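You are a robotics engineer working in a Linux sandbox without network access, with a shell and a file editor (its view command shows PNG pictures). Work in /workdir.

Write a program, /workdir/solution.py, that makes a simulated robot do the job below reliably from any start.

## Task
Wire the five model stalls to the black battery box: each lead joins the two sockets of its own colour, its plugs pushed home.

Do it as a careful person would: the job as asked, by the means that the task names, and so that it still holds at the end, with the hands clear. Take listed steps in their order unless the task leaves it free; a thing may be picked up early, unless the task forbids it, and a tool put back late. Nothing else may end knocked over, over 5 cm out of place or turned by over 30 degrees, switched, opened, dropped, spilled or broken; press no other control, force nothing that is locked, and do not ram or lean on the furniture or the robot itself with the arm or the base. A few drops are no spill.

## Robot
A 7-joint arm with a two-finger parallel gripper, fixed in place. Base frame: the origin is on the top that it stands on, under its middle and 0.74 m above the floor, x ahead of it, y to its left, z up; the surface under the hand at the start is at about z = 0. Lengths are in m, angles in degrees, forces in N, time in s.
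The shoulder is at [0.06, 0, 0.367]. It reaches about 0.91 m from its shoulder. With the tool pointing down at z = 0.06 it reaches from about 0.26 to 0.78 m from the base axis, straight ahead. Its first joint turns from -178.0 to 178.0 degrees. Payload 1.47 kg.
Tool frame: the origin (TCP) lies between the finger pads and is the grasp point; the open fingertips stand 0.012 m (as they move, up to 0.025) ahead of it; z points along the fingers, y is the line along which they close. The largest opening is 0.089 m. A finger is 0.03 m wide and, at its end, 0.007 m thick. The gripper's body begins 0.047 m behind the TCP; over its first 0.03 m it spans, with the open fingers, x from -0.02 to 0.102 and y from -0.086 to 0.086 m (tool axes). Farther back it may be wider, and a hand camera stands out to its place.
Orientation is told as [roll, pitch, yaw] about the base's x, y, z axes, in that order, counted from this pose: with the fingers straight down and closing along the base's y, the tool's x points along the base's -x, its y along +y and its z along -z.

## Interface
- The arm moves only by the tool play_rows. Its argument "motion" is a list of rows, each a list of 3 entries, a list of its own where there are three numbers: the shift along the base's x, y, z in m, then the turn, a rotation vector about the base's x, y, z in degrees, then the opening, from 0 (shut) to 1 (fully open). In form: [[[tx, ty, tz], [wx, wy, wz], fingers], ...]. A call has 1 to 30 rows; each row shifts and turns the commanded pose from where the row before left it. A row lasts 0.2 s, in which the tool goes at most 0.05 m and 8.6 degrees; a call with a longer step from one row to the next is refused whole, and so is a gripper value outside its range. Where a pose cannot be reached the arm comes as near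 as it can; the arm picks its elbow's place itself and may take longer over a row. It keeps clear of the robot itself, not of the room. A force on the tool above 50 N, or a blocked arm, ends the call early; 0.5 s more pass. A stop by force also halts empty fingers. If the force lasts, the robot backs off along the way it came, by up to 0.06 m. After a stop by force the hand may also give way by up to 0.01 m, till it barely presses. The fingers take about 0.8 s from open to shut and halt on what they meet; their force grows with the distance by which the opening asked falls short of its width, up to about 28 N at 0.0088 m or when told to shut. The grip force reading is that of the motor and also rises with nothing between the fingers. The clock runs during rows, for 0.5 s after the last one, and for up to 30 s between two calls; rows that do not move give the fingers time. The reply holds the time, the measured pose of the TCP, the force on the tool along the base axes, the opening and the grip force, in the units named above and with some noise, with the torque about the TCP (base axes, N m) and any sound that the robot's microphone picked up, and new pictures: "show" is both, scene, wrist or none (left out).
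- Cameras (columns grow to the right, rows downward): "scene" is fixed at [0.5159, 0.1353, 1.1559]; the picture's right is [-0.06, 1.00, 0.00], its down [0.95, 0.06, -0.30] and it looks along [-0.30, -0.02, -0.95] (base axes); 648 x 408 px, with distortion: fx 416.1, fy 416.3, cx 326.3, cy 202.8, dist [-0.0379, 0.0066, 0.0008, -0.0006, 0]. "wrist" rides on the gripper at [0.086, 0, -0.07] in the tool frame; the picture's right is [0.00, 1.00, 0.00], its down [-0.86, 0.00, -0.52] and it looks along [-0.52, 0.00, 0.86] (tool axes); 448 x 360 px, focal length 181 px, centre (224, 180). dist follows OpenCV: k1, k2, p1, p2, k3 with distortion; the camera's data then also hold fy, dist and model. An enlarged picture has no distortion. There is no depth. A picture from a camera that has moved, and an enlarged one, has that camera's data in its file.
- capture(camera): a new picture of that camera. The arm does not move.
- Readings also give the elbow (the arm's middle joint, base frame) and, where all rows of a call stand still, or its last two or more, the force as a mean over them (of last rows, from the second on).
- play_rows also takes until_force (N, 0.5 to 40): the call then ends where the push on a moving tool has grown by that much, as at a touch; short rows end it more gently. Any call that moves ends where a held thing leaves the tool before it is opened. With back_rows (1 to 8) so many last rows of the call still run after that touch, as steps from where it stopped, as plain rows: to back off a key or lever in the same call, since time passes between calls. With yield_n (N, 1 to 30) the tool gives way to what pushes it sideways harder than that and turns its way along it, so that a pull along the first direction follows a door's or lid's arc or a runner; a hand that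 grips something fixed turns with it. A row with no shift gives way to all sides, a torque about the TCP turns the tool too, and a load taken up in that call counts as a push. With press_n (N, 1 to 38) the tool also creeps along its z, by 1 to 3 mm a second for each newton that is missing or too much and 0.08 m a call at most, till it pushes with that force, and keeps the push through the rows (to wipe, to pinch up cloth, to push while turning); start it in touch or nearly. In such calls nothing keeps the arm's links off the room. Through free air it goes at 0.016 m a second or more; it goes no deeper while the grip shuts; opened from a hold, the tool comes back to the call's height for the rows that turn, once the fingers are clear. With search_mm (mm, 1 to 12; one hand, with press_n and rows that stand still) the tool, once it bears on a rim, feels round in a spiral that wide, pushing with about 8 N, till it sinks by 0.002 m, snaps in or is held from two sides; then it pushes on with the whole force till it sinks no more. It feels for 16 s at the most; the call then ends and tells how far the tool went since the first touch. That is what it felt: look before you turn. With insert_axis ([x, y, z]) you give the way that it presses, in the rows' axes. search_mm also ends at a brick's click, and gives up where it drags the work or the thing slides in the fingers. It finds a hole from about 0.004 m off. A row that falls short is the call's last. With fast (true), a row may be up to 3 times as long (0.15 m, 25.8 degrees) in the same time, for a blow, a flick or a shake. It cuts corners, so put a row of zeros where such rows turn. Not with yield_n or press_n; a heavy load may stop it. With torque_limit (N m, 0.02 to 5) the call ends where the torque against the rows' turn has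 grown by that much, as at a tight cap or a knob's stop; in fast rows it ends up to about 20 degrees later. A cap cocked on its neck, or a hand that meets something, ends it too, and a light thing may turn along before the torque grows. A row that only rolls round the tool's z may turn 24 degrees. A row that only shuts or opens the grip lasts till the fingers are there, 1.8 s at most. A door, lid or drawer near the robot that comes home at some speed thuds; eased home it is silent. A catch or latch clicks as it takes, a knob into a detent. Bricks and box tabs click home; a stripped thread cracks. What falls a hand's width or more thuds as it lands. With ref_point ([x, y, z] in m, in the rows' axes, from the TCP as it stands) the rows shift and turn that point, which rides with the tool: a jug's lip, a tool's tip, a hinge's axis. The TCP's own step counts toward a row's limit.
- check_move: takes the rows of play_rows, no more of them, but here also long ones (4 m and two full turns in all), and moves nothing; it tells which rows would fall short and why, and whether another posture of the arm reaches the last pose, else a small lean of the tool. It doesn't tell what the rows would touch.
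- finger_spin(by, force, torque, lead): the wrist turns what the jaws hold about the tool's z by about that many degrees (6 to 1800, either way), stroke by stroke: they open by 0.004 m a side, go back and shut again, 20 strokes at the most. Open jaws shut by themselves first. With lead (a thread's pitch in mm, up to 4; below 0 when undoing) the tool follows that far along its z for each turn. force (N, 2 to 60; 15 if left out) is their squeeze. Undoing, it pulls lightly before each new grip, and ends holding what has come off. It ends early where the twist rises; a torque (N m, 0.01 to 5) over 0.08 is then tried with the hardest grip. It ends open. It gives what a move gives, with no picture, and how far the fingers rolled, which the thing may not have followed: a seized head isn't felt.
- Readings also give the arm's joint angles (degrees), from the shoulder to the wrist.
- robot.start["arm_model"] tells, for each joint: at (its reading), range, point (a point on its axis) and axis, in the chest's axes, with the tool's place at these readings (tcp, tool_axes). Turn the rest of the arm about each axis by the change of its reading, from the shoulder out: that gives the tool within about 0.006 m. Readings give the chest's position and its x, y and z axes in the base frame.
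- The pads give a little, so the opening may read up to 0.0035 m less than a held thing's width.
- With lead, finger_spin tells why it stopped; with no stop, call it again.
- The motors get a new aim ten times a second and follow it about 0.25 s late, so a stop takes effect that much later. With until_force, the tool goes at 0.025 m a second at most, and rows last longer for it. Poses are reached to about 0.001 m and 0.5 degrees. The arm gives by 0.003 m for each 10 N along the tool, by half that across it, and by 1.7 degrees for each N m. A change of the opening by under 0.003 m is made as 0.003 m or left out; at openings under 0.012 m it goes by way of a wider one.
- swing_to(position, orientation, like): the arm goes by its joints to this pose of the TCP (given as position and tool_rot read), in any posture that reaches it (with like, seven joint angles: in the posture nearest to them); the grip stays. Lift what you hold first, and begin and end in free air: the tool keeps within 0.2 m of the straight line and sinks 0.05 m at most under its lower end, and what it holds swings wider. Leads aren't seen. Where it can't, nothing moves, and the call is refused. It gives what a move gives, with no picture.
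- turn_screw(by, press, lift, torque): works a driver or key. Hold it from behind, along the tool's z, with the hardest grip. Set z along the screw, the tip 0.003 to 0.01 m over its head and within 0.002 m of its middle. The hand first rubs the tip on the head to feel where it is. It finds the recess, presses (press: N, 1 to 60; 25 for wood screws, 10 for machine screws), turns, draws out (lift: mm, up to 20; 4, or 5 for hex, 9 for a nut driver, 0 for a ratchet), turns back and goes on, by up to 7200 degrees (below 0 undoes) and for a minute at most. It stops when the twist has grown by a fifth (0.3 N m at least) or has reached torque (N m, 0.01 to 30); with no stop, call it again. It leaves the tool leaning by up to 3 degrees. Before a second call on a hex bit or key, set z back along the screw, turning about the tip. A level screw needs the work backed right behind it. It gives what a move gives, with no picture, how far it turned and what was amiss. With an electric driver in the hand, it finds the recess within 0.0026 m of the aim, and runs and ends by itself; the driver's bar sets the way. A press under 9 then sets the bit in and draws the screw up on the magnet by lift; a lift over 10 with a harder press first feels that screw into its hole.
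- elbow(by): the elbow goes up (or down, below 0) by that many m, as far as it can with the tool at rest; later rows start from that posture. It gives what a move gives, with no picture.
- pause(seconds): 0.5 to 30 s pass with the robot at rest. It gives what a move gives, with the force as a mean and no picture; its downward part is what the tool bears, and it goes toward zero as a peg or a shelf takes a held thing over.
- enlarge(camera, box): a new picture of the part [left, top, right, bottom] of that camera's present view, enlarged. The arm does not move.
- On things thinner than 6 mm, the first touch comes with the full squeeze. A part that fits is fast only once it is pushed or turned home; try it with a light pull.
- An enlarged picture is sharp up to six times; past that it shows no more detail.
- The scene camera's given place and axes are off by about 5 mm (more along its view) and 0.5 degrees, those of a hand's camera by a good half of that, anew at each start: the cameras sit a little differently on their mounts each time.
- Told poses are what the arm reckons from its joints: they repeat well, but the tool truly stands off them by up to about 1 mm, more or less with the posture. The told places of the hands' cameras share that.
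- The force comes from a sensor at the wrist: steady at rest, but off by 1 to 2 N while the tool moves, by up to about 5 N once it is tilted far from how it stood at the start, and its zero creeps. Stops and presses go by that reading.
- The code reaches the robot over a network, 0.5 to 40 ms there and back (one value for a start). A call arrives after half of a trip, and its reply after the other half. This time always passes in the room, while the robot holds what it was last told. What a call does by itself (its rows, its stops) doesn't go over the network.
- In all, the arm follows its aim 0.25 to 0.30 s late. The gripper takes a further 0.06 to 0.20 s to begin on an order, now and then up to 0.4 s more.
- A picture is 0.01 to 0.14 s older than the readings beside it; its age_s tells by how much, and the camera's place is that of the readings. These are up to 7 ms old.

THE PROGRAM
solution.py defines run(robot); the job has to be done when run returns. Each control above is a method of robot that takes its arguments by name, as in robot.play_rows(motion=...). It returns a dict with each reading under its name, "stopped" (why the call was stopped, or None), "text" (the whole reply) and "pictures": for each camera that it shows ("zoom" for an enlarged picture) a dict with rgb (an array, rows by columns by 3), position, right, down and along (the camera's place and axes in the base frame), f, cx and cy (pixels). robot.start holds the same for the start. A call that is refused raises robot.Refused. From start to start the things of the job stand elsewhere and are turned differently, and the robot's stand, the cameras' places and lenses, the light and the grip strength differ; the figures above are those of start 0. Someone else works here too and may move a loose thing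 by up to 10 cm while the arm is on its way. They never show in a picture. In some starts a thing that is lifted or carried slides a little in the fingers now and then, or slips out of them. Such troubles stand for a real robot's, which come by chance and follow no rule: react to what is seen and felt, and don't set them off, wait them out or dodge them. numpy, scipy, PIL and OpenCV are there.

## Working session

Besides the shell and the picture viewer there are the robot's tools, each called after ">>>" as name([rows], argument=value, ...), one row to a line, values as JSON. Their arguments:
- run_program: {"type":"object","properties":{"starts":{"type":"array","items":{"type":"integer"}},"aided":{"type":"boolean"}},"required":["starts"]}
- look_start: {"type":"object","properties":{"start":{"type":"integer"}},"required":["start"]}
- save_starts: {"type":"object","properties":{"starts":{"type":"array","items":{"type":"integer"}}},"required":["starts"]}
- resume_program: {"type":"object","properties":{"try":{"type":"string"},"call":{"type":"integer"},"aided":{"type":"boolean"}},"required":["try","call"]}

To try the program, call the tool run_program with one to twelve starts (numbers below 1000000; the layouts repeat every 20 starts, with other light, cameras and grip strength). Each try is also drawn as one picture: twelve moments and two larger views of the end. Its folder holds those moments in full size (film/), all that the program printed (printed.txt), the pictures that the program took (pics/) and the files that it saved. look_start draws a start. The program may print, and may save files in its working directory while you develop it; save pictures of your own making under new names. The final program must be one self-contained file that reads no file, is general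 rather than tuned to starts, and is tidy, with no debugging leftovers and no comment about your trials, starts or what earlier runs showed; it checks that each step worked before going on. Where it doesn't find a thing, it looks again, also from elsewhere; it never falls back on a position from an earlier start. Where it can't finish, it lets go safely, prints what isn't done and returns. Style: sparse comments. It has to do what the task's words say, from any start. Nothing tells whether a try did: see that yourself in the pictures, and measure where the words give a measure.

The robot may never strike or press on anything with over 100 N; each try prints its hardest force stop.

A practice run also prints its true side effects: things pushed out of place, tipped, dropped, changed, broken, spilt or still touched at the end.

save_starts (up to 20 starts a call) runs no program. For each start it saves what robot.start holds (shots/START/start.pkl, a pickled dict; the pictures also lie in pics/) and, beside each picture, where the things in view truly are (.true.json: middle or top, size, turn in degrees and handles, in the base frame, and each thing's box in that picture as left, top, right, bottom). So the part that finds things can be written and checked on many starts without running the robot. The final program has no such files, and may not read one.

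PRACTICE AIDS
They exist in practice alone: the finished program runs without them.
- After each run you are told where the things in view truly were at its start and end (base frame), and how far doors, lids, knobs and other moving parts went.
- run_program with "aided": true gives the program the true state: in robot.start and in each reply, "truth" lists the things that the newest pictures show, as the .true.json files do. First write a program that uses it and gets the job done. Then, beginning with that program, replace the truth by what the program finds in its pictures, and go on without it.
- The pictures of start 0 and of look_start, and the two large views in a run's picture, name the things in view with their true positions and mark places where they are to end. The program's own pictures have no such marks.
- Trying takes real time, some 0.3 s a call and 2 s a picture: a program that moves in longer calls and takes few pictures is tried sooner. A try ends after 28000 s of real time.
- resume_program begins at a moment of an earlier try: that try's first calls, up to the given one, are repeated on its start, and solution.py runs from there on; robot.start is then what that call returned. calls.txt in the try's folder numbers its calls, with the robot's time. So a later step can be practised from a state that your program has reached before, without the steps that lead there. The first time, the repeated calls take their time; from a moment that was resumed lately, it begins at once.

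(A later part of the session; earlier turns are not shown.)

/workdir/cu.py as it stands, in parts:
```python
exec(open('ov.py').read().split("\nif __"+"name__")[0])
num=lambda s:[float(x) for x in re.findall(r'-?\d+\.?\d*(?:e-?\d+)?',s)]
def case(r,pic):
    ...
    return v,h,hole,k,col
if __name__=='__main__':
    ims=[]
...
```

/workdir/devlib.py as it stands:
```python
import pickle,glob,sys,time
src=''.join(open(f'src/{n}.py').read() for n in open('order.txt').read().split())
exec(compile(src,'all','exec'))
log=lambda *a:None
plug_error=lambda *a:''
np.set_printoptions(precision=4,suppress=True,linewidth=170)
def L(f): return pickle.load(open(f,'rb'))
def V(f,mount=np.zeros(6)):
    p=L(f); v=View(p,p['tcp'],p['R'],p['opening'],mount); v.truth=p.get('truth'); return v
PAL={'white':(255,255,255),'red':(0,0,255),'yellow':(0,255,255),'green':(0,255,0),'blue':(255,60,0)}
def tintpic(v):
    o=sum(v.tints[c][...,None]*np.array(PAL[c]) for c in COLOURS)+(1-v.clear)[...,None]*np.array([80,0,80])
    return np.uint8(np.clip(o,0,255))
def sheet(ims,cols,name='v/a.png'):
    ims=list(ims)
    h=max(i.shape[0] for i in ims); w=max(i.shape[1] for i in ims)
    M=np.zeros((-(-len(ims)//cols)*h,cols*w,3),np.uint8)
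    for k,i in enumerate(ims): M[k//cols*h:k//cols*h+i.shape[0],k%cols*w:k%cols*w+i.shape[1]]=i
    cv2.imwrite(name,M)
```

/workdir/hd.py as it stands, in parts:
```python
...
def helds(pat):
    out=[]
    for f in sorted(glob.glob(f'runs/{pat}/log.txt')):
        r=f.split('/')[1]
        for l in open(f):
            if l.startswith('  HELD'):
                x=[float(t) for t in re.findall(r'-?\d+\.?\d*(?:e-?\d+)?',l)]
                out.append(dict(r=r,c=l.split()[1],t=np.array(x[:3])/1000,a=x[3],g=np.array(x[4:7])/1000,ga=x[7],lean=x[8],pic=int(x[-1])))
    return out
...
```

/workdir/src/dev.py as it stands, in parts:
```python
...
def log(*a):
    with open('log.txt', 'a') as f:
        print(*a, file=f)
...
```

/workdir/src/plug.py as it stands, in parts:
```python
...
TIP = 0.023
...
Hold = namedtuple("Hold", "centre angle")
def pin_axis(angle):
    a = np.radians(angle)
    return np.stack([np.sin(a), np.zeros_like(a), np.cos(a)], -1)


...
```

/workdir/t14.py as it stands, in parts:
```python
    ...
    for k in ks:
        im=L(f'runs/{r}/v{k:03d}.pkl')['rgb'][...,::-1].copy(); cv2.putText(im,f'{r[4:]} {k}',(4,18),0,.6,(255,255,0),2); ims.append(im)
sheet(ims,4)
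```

View /workdir/v/a.png

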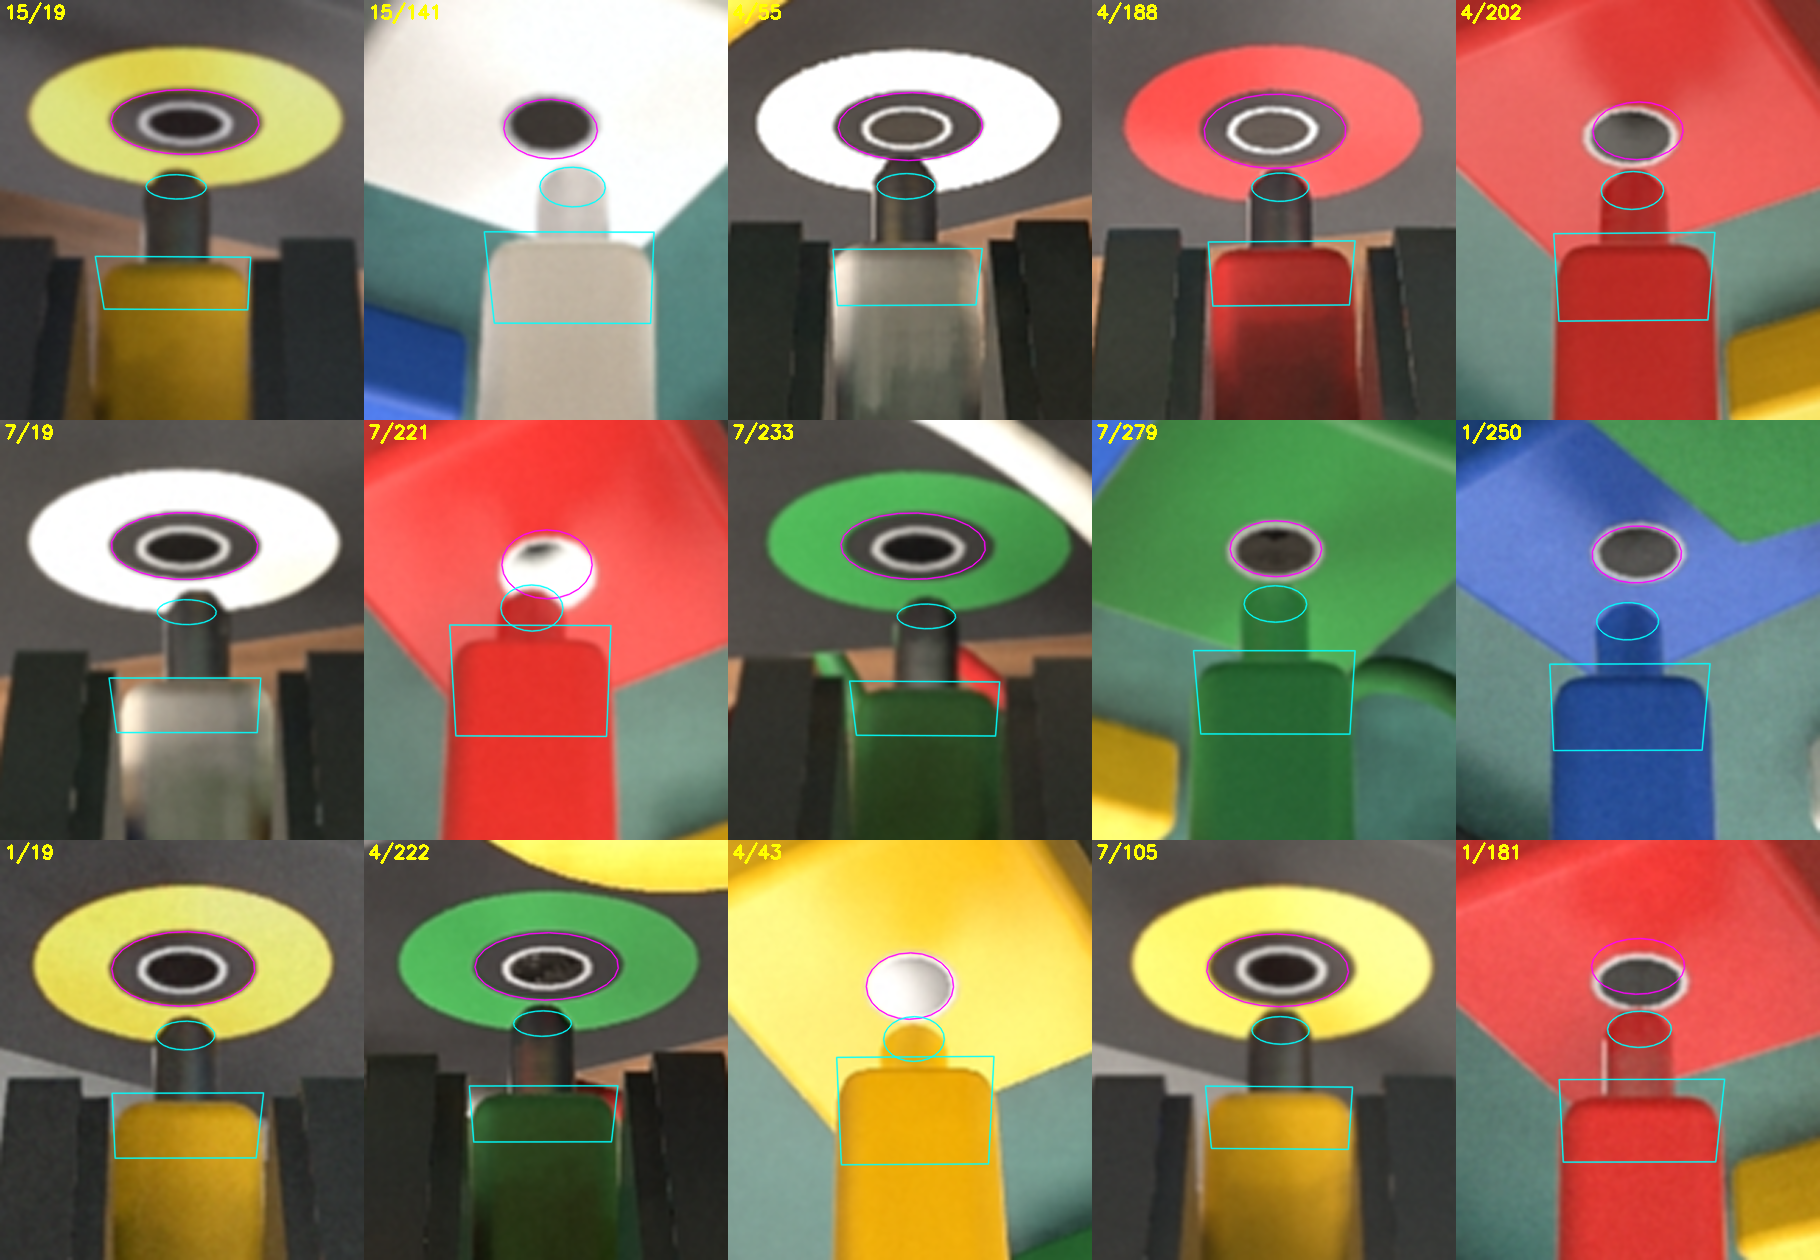

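```bash
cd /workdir
cat > t22.py <<'EOF'
exec(open('ov.py').read().split("\nif __"+"name__")[0])
num=lambda s:[float(x) for x in re.findall(r'-?\d+\.?\d*(?:e-?\d+)?',s)]
def helds(pat):
    out=[]
    for f in sorted(glob.glob(f'runs/{pat}/log.txt')):
        r=f.split('/')[1]
        for l in open(f):
            if l.startswith('====='): col=l.split()[1]
            if l.startswith('  HELD') and 'true(' in l:
                g=lambda k:(lambda x:Hold(np.array(x[:3])/1000,x[3]))(num(re.search(k+r' ?\((.*?)\)',l).group(1)))
                w=l.split(); out.append(dict(r=r,c=col,kind=w[2],ns=float(w[3]),fs=float(w[4]),true=g('true'),prior=g('prior'),pic=int(w[-1]),lean=float(w[w.index('lean')+1]),h=g('HELD')))
    return out
def err(h,H):
    t=H['true']; best=None
    for a in (t.angle,-t.angle-2*H['lean']):
        d=(h.centre+TIP*pin_axis(h.angle)-t.centre-TIP*pin_axis(a))[[0,2]]; e=(np.linalg.norm(d)*1000,h.angle-a)
        if best is None or e[0]<best[0]: best=e
    return best
if __name__=='__main__':
    HH=helds('023*'); print(len(HH))
    for name,sel in (('good',lambda e:e<4),('mid',lambda e:4<=e<10),('bad',lambda e:e>=10)):
        for kind in ('near','far','prior'):
            S=[H for H in HH if H['kind']==kind and sel(err(H['h'],H)[0])]
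            if S: print(name,kind,len(S),'near score',np.percentile([H['ns'] for H in S],[0,10,50,90,100]).round(2),'far',np.percentile([H['fs'] for H in S],[0,10,50,90,100]).round(2))
EOF
python3 t22.py; grep -h "^inspect" runs/023_start7/log.txt | head -10;  grep -h "^inspect" runs/023_start4/log.txt | head -10
```

```text
542
good near 335 near score [0.41 0.45 0.52 0.57 0.63] far [0.39 0.45 0.52 0.57 0.64]
good far 16 near score [0.17 0.32 0.41 0.44 0.51] far [0.46 0.47 0.5  0.54 0.6 ]
good prior 33 near score [0.22 0.28 0.38 0.4  0.4 ] far [0.27 0.3  0.39 0.43 0.44]
mid near 16 near score [0.41 0.42 0.52 0.56 0.56] far [0.46 0.46 0.52 0.57 0.59]
mid far 1 near score [0.4 0.4 0.4 0.4 0.4] far [0.46 0.46 0.46 0.46 0.46]
mid prior 6 near score [0.23 0.28 0.34 0.36 0.38] far [0.35 0.36 0.39 0.42 0.44]
bad near 4 near score [0.45 0.47 0.51 0.52 0.52] far [0.47 0.49 0.53 0.55 0.56]
bad far 1 near score [0.41 0.41 0.41 0.41 0.41] far [0.48 0.48 0.48 0.48 0.48]
bad prior 130 near score [0.11 0.14 0.19 0.27 0.33] far [0.17 0.22 0.27 0.36 0.44]
inspect white 3 [0.78 1.  ] [True, True]
inspect red 9 [1. 1.] [False, False]
inspect red 2 [1. 1.] [True, True]
inspect yellow 1 [1. 1.] [True, True]
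inspect green 4 [1. 1.] [False, False]
inspect green 7 [1. 1.] [True, False]
inspect blue 0 [1. 1.] [True, True]
inspect blue 6 [1. 1.] [False, True]
inspect red 9 [0. 0.] [False, False]
inspect green 4 [0. 0.] [False, False]
inspect white 3 [0.74 1.  ] [True, True]
inspect red 9 [1. 1.] [False, False]
inspect red 2 [1. 1.] [True, True]
inspect yellow 8 [0.48 1.  ] [False, False]
inspect yellow 1 [0.94 1.  ] [True, True]
inspect green 4 [1. 1.] [False, False]
inspect green 7 [1. 1.] [False, False]
inspect blue 0 [1. 1.] [True, False]
inspect blue 6 [1. 1.] [True, False]
inspect red 9 [1.   0.95] [False, False]
```

```bash
cd /workdir && cat > t23.py <<'EOF'
exec(open('t22.py').read().split("\nif __"+"name__")[0])
HH=helds('023*'); ims=[]; seen=set()
for H in HH:
    e=err(H['h'],H)
    if e[0]>=4:
        key=(H['r'],H['c'],round(H['true'].angle/15),round(H['true'].centre[0]*200))
        if key in seen: continue
        seen.add(key); im=L(f"runs/{H['r']}/v{H['pic']:03d}.pkl")['rgb'][:,74:374,::-1].copy(); t=H['true']; h=H['h']
        for k,s in enumerate((f"{H['r'][9:]}/{H['pic']} {H['kind']} {H['ns']:.2f} {H['fs']:.2f}",f"T {t.centre[0]*1e3:.0f},{t.centre[2]*1e3:.0f},{t.angle:.0f}",f"h {h.centre[0]*1e3:.0f},{h.centre[2]*1e3:.0f},{h.angle:.0f}")): cv2.putText(im,s,(4,20+22*k),0,.7,(255,0,255),2)
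        ims.append(cv2.resize(im,None,fx=.66,fy=.66,interpolation=cv2.INTER_AREA))
print(len(ims)); sheet(ims[:45],9)
EOF
python3 t23.py
```

```text
51
```

View /workdir/v/a.png

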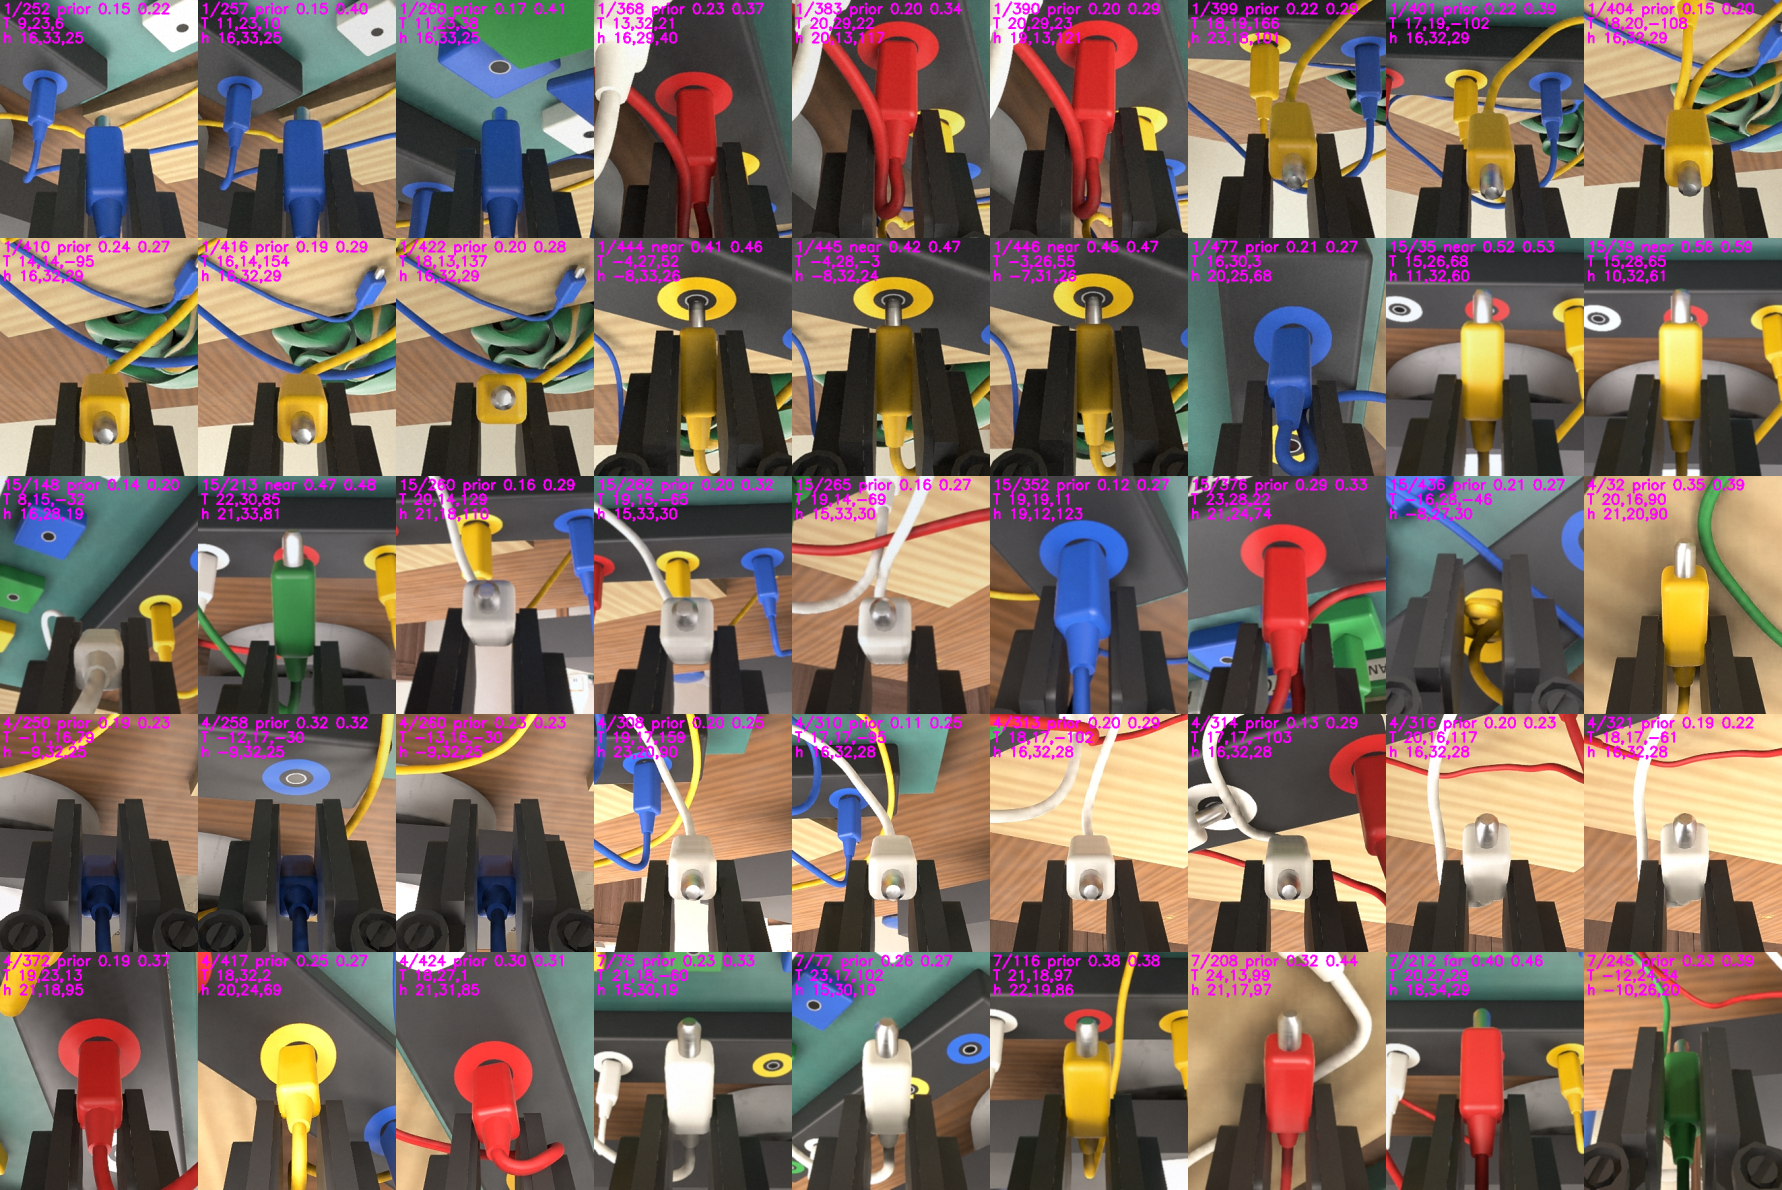

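```bash
cd /workdir && p() { python3 lg.py $1 $2 | grep -m1 -B6 -A3 PIVOT | cut -c1-150; echo; }; p 023_start7 3; p 023_start7 5; p 023_start4 2; for s in 15 1; do echo "--- $s"; python3 lg.py 023_start$s | sed '/FINAL/q' | cut -c1-300; done
```

```text
 HELD (23.7,0.9,14.7,103) near 0.50 0.51 true(23.4,-0.0,16.6,103) tiperr 1.9 da -0 prior (20.8,0.0,17.2,98) near (23.7,0.9,14.7,103) far (23.5,0.9,15.
track [0, 1, 2] 3 [-0.3 -0.3 -0.9] merr[-0.5 -0.9] -0.1 at [0.265, 0.087]
 # 334 play_ u3.5} 411.0 [0.2683, 0.0864, 0.115] [ 32 14 -18 144 15 63 2] 0.012 [-0.8, -0.1, 0.2] 
 # 335 play_ u3.5} 412.3 [0.2685, 0.0868, 0.0945] [ 35 18 -20 144 18 60 -1] 0.012 [-0.7, -0.3, 0.5] 
 # 336 play_ u5} 413.7 [0.2808, 0.087, 0.0944] [ 34 20 -20 141 18 61 -1] 0.012 [-0.8, -0.3, 0.5] 
 # 337 play_ u10} 417.2 [0.3036, 0.0871, 0.1172] [ 37 3 -21 154 10 44 7] 0.012 [-0.4, -0.3, 0.0] 
PIVOT [-0.4, -0.3, 0.0] False
 # 338 play_ 419.1 [0.2954, 0.0873, 0.1579] [ 36 -7 -21 155 4 52 13] 0.012 [-0.7, -0.3, -0.3] 
 HELD (15.2,0.9,29.9,19) prior 0.23 0.33 true(21.4,0.5,17.5,-60) tiperr 31.0 da 79 prior (15.2,0.9,29.9,19) near (15.7,-0.7,29.5,20) far (17.6,2.4,24.
 # 341 play_ u3.5} 420.1 [0.2957, 0.0873, 0.1578] [ 36 -7 -21 155 4 52 13] 0.012 [-0.5, -0.3, -0.4] 

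 HELD (21.8,0.3,16.7,97) near 0.54 0.54 true(21.3,-0.8,17.2,97) tiperr 0.9 da 1 prior (22.5,0.3,16.1,98) near (21.8,0.3,16.7,97) far (21.6,0.3,17.0,97
track [0, 2] 2 [-0.8 -0.1 -0.3] merr[-0.5 -0.8] -0.2 at [0.265, 0.087]
 # 502 play_ u3.5} 661.0 [0.2702, 0.0866, 0.1166] [ 22 13 -7 144 12 62 5] 0.012 [-0.7, 0.0, 0.4] 
 # 503 play_ u3.5} 662.3 [0.2702, 0.0867, 0.0973] [ 22 17 -7 144 13 59 4] 0.012 [-0.7, 0.0, 0.3] 
 # 504 play_ u5} 663.8 [0.2821, 0.0867, 0.0972] [ 21 18 -7 142 12 60 4] 0.012 [-0.7, 0.0, 0.3] 
 # 505 play_ u10} 665.8 [0.2818, 0.0866, 0.1075] [ 22 11 -7 147 12 55 5] 0.012 [-0.6, 0.0, 0.1] STOP 7: ed; the commanded pos
PIVOT [-0.6, 0.0, 0.1] True
 # 506 play_ 667.7 [0.2726, 0.0866, 0.1384] [ 22 4 -7 149 10 60 7] 0.012 [-0.5, -0.2, 0.0] 
 HELD (21.8,0.3,19.4,86) prior 0.38 0.38 true(21.0,-0.4,18.2,97) tiperr 5.8 da -11 prior (21.8,0.3,19.4,86) near (20.1,-0.1,19.2,86) far (20.1,0.1,19.
track [0, 2] 2 [ 0.2 0.4 -0.8] merr[-0.3 -0.5] -0.2 at [0.265, 0.087]

 HELD (21.0,0.0,20.1,90) prior 0.34 0.39 true(20.8,0.3,16.0,90) tiperr 4.1 da 0 prior (21.0,0.0,20.1,90) near (19.7,1.0,19.5,91) far (22.2,0.6,15.5,10
track [0, 2, 3, 4, 6, 7, 8] 7 [-0.4 -0.4 -0.7] merr[ 0.1 -0.1] 0.0 at [0.332, 0.048]
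 # 123 play_ u3.5} 202.1 [0.336, 0.0476, 0.1177] [ 22 13 -14 141 7 56 1] 0.012 [0.8, -0.4, -0.4] 
 # 124 play_ u3.5} 203.4 [0.3364, 0.0475, 0.0974] [ 22 16 -14 141 9 53 0] 0.012 [1.2, 0.1, -0.5] 
 # 125 play_ u5} 204.8 [0.348, 0.048, 0.0971] [ 21 18 -14 138 9 54 0] 0.012 [1.0, -0.1, -0.6] 
 # 126 play_ u10} 207.4 [0.3521, 0.0483, 0.1118] [ 22 14 -14 141 8 53 1] 0.012 [1.0, 0.0, -0.9] STOP 11: ed; the commanded po
PIVOT [1.0, 0.0, -0.9] True
 # 127 play_ 209.3 [0.3421, 0.047, 0.1444] [ 22 7 -14 142 5 58 3] 0.012 [1.1, 0.0, -0.8] 
 HELD (20.4,0.3,23.7,72) near 0.54 0.56 true(21.6,0.1,21.8,60) tiperr 2.6 da 12 prior (20.3,0.0,24.4,71) near (20.4,0.3,23.7,72) far (21.8,0.2,20.7,76
track [0, 3, 4, 6, 7, 8] 6 [-0.2 0.1 -0.9] merr[-0.1 0. ] -0.0 at [0.332, 0.048]

--- 15
0:yellow [1, 8] 31.0 at(0.24,-0.25,0.020)a30 s-4/0.94 h29 h31 h31 h30 c-1.4 S(0,4,-5) p18:-5.6 p25:-6.1 p32:-9.8 #67HARD p39:-12.4s =>0.2/0.48TOUT
1:yellow [8] 115.7 at(0.35,-0.32,0.020)a90 s4/0.9 h91 h92 PIV-0! h75F[e3,+3] !LOST MODEL h73[e4,+2] PIV-0! h60[e10,-7] !moved 0.52 0.36 merr[-3.5 -0.6] 0.2 at [0.289, 0.0 h63[e9,-5] PIV0! h61[e8,-4] !moved 0.52 0.36 merr[-3.8 -1.5] -0.0 at [0.301, 0. h66[e7,-1] PIV0! h64[e9,-5] !moved 0.52 0.39 merr
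2:yellow [8] 326.9 at(0.38,-0.24,0.020)a90 s3/0.95 !yellow plug does not lie flat in fingers
3:yellow [8] 377.5 at(0.37,-0.24,0.020)a100 s2/0.93 !yellow plug does not lie flat in fingers
4:white [3, 5] 427.9 at(0.21,0.21,0.020)a30 s-4/0.95 h30 !moved 0.24 0.1 merr[-4. -1.6] -1.4 at [0.352, 0.00 h30P h30P h28 c-2.1 S(0,0,-3) p18:-8.5s p22:-8.6s =>0.4/0.38T-0
5:white [5] 496.6 at(0.28,0.21,0.020)a100 s3/0.9 h99 h100 PIV-8 h32 h31 PIV-8 h31 h33 PIV-7 h30 h30 PIV-6 h30 h30 PIV-7 h31 h30 PIV-6 h29 h30 PIV-7 h30 h30 PIV-7 h30 !white plug cannot be brought upright over its sock
6:white [5] 701.8 at(0.38,0.25,0.020)a90 s5/0.91 h84 h84P PIV-0! h32 h31 PIV-7 h27 h27 h26 c-1.2 S(0,-6,-5) =>6.9/0.34T6 h19[e2,+0] h19[e2,-0] h19 c-0.5 S(3,-3,-5) p18:-4.7 p25:-4.8 p32:-11.6 p39:-24.0 =>-15.1/0.15TOUT h19P[e31,+51] h19P[e31,+51] h19P[e32,+51] c-6.5 p18:-16.8 =>-7.2/0.16T7 h19P[e31,
7:white [5] 931.0 at(0.47,0.25,0.010)a89 s3/0.91 !white plug does not lie flat in fingers
8:red [2, 9] 991.8 at(0.21,0.29,0.020)a30 s-3/0.94 h30 h32 h30 h30P c-2.6 p18:-10.6s p22:-10.5s =>3.0/0.15T1
9:red [9] 1064.1 at(0.34,0.27,0.020)a90 s2/0.94 h91 h92 PIV-6 h27 h27 h27 c-2.7 p18:-9.7s p22:-9.7s =>0.6/0.47T0
10:green [4, 7] 1165.4 at(0.23,-0.33,0.020)a30 s-2/0.98 h29 h29 !LOST MODEL h30 h30P !sweep 95 30 -0.8 h29 !sweep 95 30 -0.7 h29P !sweep 275 15 -0.8 h29P c-1.9 S(-1,-0,-4) p18:-8.5s p22:-8.5s =>0.4/0.37T1
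11:green [7] 1268.5 at(0.39,0.29,0.020)a90 s8/0.96 h82P[e3,-1] h81[e4,-4] PIV-2 h23F h23 h21[e2,-2] c-5.8 p18:-8.6 p25:-9.1 p32:-9.2 p39:-9.4 =>2.8/0.47T4 h18 h18 h18 c-4.7 p18:-6.4 p25:-6.9 p32:-7.2 p39:-7.4 =>3.5/0.44T4 h12 h12 h13 c-4.4 p18:-6.0 p25:-6.8 p32:-8.4s p36:-8.6s =>0.6/0.36T1
12:blue [0, 6] 1432.8 at(0.21,0.37,0.020)a30 s-3/0.95 h29 h27 h26 h27 c-2.3 p18:-10.7s p22:-10.5s =>-0.7/0.44T1
13:blue [6] 1502.8 !blue plug lies out of fingers' reach
14:blue [6] 1507.8 !blue plug lies out of fingers' reach
15:blue [6] 1512.8 !blue plug lies out of fingers' reach !gone white 3 !gone red 2 !gone yellow 1 !gone blue 0 !FINAL white3:-0 white5:OUT red2:1 red9:0 yellow1:1 yellow8:OUT green4:1 green7:1 blue0:1 blue6:OUT cpu 59
--- 1
0:yellow [1, 8] 31.2 at(0.20,-0.11,0.020)a30 s-5/0.91 h23F h23 h24 h23 c-2.8 p18:-10.0s p22:-10.0s =>-0.8/0.45T-0
1:yellow [8] 99.1 at(0.31,-0.12,0.020)a100 s3/0.94 h101 h101 PIV-8 h32 h33 PIV-8 h32 h32 PIV-8 h32 h32 PIV-7 h32 h32 PIV-7 h32 h32 PIV-7 h32 h31 PIV-6 h31 h31 PIV-7 h31 !yellow plug cannot be brought upright over its soc
2:yellow [8] 305.4 at(0.36,-0.12,0.024)a82 s5/0.95 !yellow plug does not lie flat in fingers
3:yellow [8] 360.1 at(0.35,-0.14,0.024)a96 s3/0.94 !yellow plug does not lie flat in fingers
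4:white [3, 5] 412.7 at(0.21,0.36,0.020)a30 s-5/0.92 h23F h25[e0,-5] h26 h26[e4,+4] c-2.2 p18:-9.9s p22:-10.0s =>0.4/0.43T1
5:white [5] 474.7 at(0.29,0.41,0.020)a90 s2/0.86 h89 h96F PIV-9 h33[e2,-3] h34 PIV-9 h34 h34 PIV-8 h34 h33 PIV-8 h33 h33 PIV-8 h34 h34 PIV-8 h34 h33 PIV-8 h34 h34 PIV-8 h34 !white plug cannot be brought upright over its sock
6:white [5] 684.5 at(0.28,0.35,0.020)a90 s3/0.73 !white plug does not lie flat in fingers
7:white [5] 735.2 at(0.28,0.35,0.020)a100 s3/0.9 !white plug does not lie flat in fingers
8:red [2, 9] 788.8 at(0.21,0.39,0.020)a30 s-2/0.93 h29 h29 h29 h30 c-2.4 p18:-10.5s p22:-10.6s =>-0.2/0.45T-0
9:red [9] 856.3 at(0.28,0.35,0.020)a110 s-4/0.9 !fingers missed red plug
10:red [9] 884.5 at(0.28,0.36,0.020)a90 s0/0.92 h91 h93 PIV-9 h35 h35 PIV-8 h31 h30 PIV-8 h30 h30 PIV-7 h29 h29 PIV-8 h28 h28 h30 c-3.9 p18:-9.5s p22:-9.7s =>0.1/0.47T0
11:green [4, 7] 1047.5 at(0.19,-0.19,0.020)a30 s-3/0.97 h30 h33 h33[e2,-3] h33P c-2.3 p18:-10.3s p22:-10.4s =>-0.6/0.36T-0
12:green [7] 1124.0 at(0.32,0.46,0.020)a90 s2/0.95 h94F h94 PIV-9 h31 h31 PIV-8 h30 h30 PIV-7 h29 h29 PIV-6 h29 h28 PIV-7 h28 h28 h28 c-3.1 p18:-9.3s p22:-9.3s =>-0.4/0.28T1
13:blue [0, 6] 1285.4 at(0.21,0.47,0.020)a30 s-2/0.94 h30 h29 h28 h28 c-0.6 S(-1,1,-5) p18:-9.9s p22:-10.0s =>-0.4/0.43T1
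14:blue [6] 1359.5 at(0.29,-0.12,0.020)a110 s0/0.92 h111 h110 PIV-6 h25 h24 h25 !sweep 72 30 -0.7 h25 c-1.4 S(4,2,-7) p18:-6.7 p25:-7.0 p32:-7.6 p39:-15.8 =>-6.9/0.11TOUT h25P[e17,+19] h25P[e17,+19] h25P[e16,+19] c-6.8 p18:-13.9 =>0.4/0.16T9 h25P[e14,+15] h25P[e14,+15] h25P[e13,-13] c-7.0 p18:-12.7 
15:blue [6] 1558.3 at(0.27,-0.18,0.020)a110 s-1/0.92 !blue plug does not lie flat in fingers
16:blue [6] 1621.5 at(0.30,-0.14,0.020)a110 s-1/0.91 !blue plug does not lie flat in fingers !gone white 3 !gone red 2 !gone yellow 1 !gone blue 0 !FINAL white3:-0 white5:OUT red2:-0 red9:0 yellow1:-0 yellow8:OUT green4:-0 green7:1 blue0:1 blue6:OUT cpu 62Traceback (most recent call last):
  File "/workdir/lg.py", line 10, in <module>
    if not l.startswith(('grasp','ways','inspect')) and not l.startswith('  # pic'): print(re.sub(r'\s+',' ',l).replace("{'until_force': ",'u').replace('stopped in row','STOP').replace('the force on the tool changed by as much as was ask','')[:175])
                                                                                     ~~~~~^^^^^^^^^^^^^^^^^^^^^^^^^^^^^^^^^^^^^^^^^^^^^^^^^^^^^^^^^^^^^^^^^^^^^^^^^^^^^^^^^^^^^^^^^^^^^^^^^^^^^^^^^^^^^^^^^^^^^^^^^^^^^^^^^^^^^^^^^^^^^^^^^^^^^^^^^^^^^^^
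BrokenPipeError: [Errno 32] Broken pipe
```

```bash
cd /workdir && awk '/^===== blue \[6\] 1502/{f=1} f&&n++<22' runs/023_start15/log.txt | cut -c1-170 | grep -v play_; python3 lg.py 023_start1 9 | tail -12 | cut -c1-170; grep -h -A1 "^touch" runs/023_start*/log.txt | grep play_ | awk '{for(i=1;i<=NF;i++) if($i ~ /^0\.0[0-9]*$/ && $(i+1) ~ /^\[/) printf "%s ", $i}'; ls runs/023_start15/pics | grep -n scene | head; ls runs/023_start15/pics | head -5
```

```text
===== blue [6] 1502.8
  # 1069 swing  1505.2 [0.4223, -0.2522, 0.2696] [-28  -1  -6 128   0  53 -50] 0.02 [-0.4, -0.7, 0.5]  
  # pic 243
  # pic 244
plugs blue [(array([ 0.393, -0.374,  0.009]), -48, -9, 0.96, 'err[ 1.3 -1.8 -0.9]mm 88deg')]
grasp 90 [-48.   0.] 0.0319 0.784
grasp 100 [-48. -10.] 0.0401 1.687
grasp 110 [-48. -20.] 0.0433 3.007
STUCK the blue plug lies out of the fingers' reach
  # pic 245
===== blue [6] 1507.8
  # 1075 swing  1509.3 [0.4254, -0.3647, 0.2697] [-43  12  -2 112   1  56 -60] 0.0888 [-0.9, -0.7, 0.1]  
  # pic 246
  # pic 247
plugs blue [(array([ 0.392, -0.374,  0.009]), -51, -11, 0.96, 'err[ 0.8 -1.2 -0.5]mm 88deg')]
grasp 79 [-51.   0.] 0.0068 0.001
grasp 89 [-51. -10.] 0.0075 0.499
grasp 99 [-51. -20.] 0.0375 1.817
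 # 689 play_ 869.6 [0.2741, 0.3449, 0.1008] [ 55 25 3 123 1 52 5] 0.0239 [0.2, -0.8, 0.2] 
SIGHT [-0. -0.4 0.2] -1 slope -4 0.9 err[ 0.5 0.7 -0.8]mm 8deg
 # 690 play_ 870.8 [0.274, 0.3448, 0.0596] [ 56 31 1 122 2 46 5] 0.0239 [0.1, -0.9, 0.3] 
 # 691 play_ u3} 872.2 [0.2732, 0.3448, 0.0548] [ 56 32 1 122 2 46 5] 0.0239 [0.0, -0.9, 0.6] STOP 4: ed; the commanded pos
 # 692 play_ 873.0 [0.2735, 0.3446, 0.056] [ 56 32 1 122 2 46 5] 0.0239 [-0.1, -0.9, 0.3] 
touch True [-0.5 0.2 14.9]
 # 693 play_ 874.2 [0.2735, 0.3446, 0.0559] [ 56 32 1 122 2 46 5] 0.0 [-0.1, -0.9, 0.3] 
STUCK the fingers missed the red plug
 # 695 play_ 875.4 [0.2735, 0.3445, 0.0558] [ 56 32 1 122 2 46 5] 0.0199 [-0.2, -0.8, 0.2] 
 # 696 play_ u3.5} 878.7 [0.2887, 0.3634, 0.122] [ 55 26 2 118 2 56 5] 0.0199 [0.2, -1.0, 0.1] 
 # 698 play_ u3.5} 884.5 [0.2887, 0.3628, 0.2506] [ 54 13 3 112 2 75 6] 0.0199 [0.0, -0.7, 0.2] 
9:red [9] 856.3
0.012 0.012 0.0168 0.0164 0.012 0.012 0.0168 0.0172 0.012 0.0 0.012 0.012 0.012 0.012 0.012 0.0168 0.0168 0.016 0.0164 0.0128 0.0168 0.0168 0.0168 0.0168 0.0168 0.0168 0.012 0.012 0.0124 0.012 0.012 0.0128 0.012 0.012 0.0164 0.0164 0.012 0.012 0.012 0.0164 0.012 0.012 0.012 0.012 0.012 0.012 0.0159 0.014 0.0027 0.0024 0.0136 0.0072 0.0132 0.0124 0.0072 0.0064 0.0168 0.0124 0.012 0.012 0.012 0.012 0.012 0.012 0.012 0.012 0.012 0.012 0.012 0.0024 0.012 0.012 0.012 0.0019 0.0168 0.012 0.0 0.0029 0.0125 0.0128 0.0173 0.0176 0.012 0.012 0.0161 0.012 0.012 0.012 0.012 0.0168 0.012 0.012 0.012 0.012 0.012 0.012 0.012 0.012 0.012 0.0124 0.0 0.0028 0.0124 0.0 0.0129 1:000_scene.json
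2:000_scene.png
000_scene.json
000_scene.png
000_wrist.json
000_wrist.png
002_wrist.json
```

```bash
cd /workdir && cat > t24.py <<'EOF'
exec(open('t22.py').read().split("\nif __"+"name__")[0])
ims=[]
for f in sorted(glob.glob('runs/023*/log.txt')):
    r=f.split('/')[1]; pic=None;n=0
    for l in open(f):
        if l.startswith('FINAL'): break
        if l.startswith('  # pic'): pic=int(l.split()[-1])
        if l.startswith('SIGHT'): sp=pic
        if 'not lie flat' in l or 'fingers missed' in l:
            for k in (sp-1,sp):
                im=L(f"runs/{r}/v{k:03d}.pkl")['rgb'][80:280,124:324,::-1].copy(); cv2.putText(im,f"{r[9:]}/{k} {'miss'*('missed' in l)}",(4,20),0,.6,(255,0,255),2); ims.append(im)
sheet(ims[:32],8)
EOF
python3 t24.py
```

```text
(no output)
```

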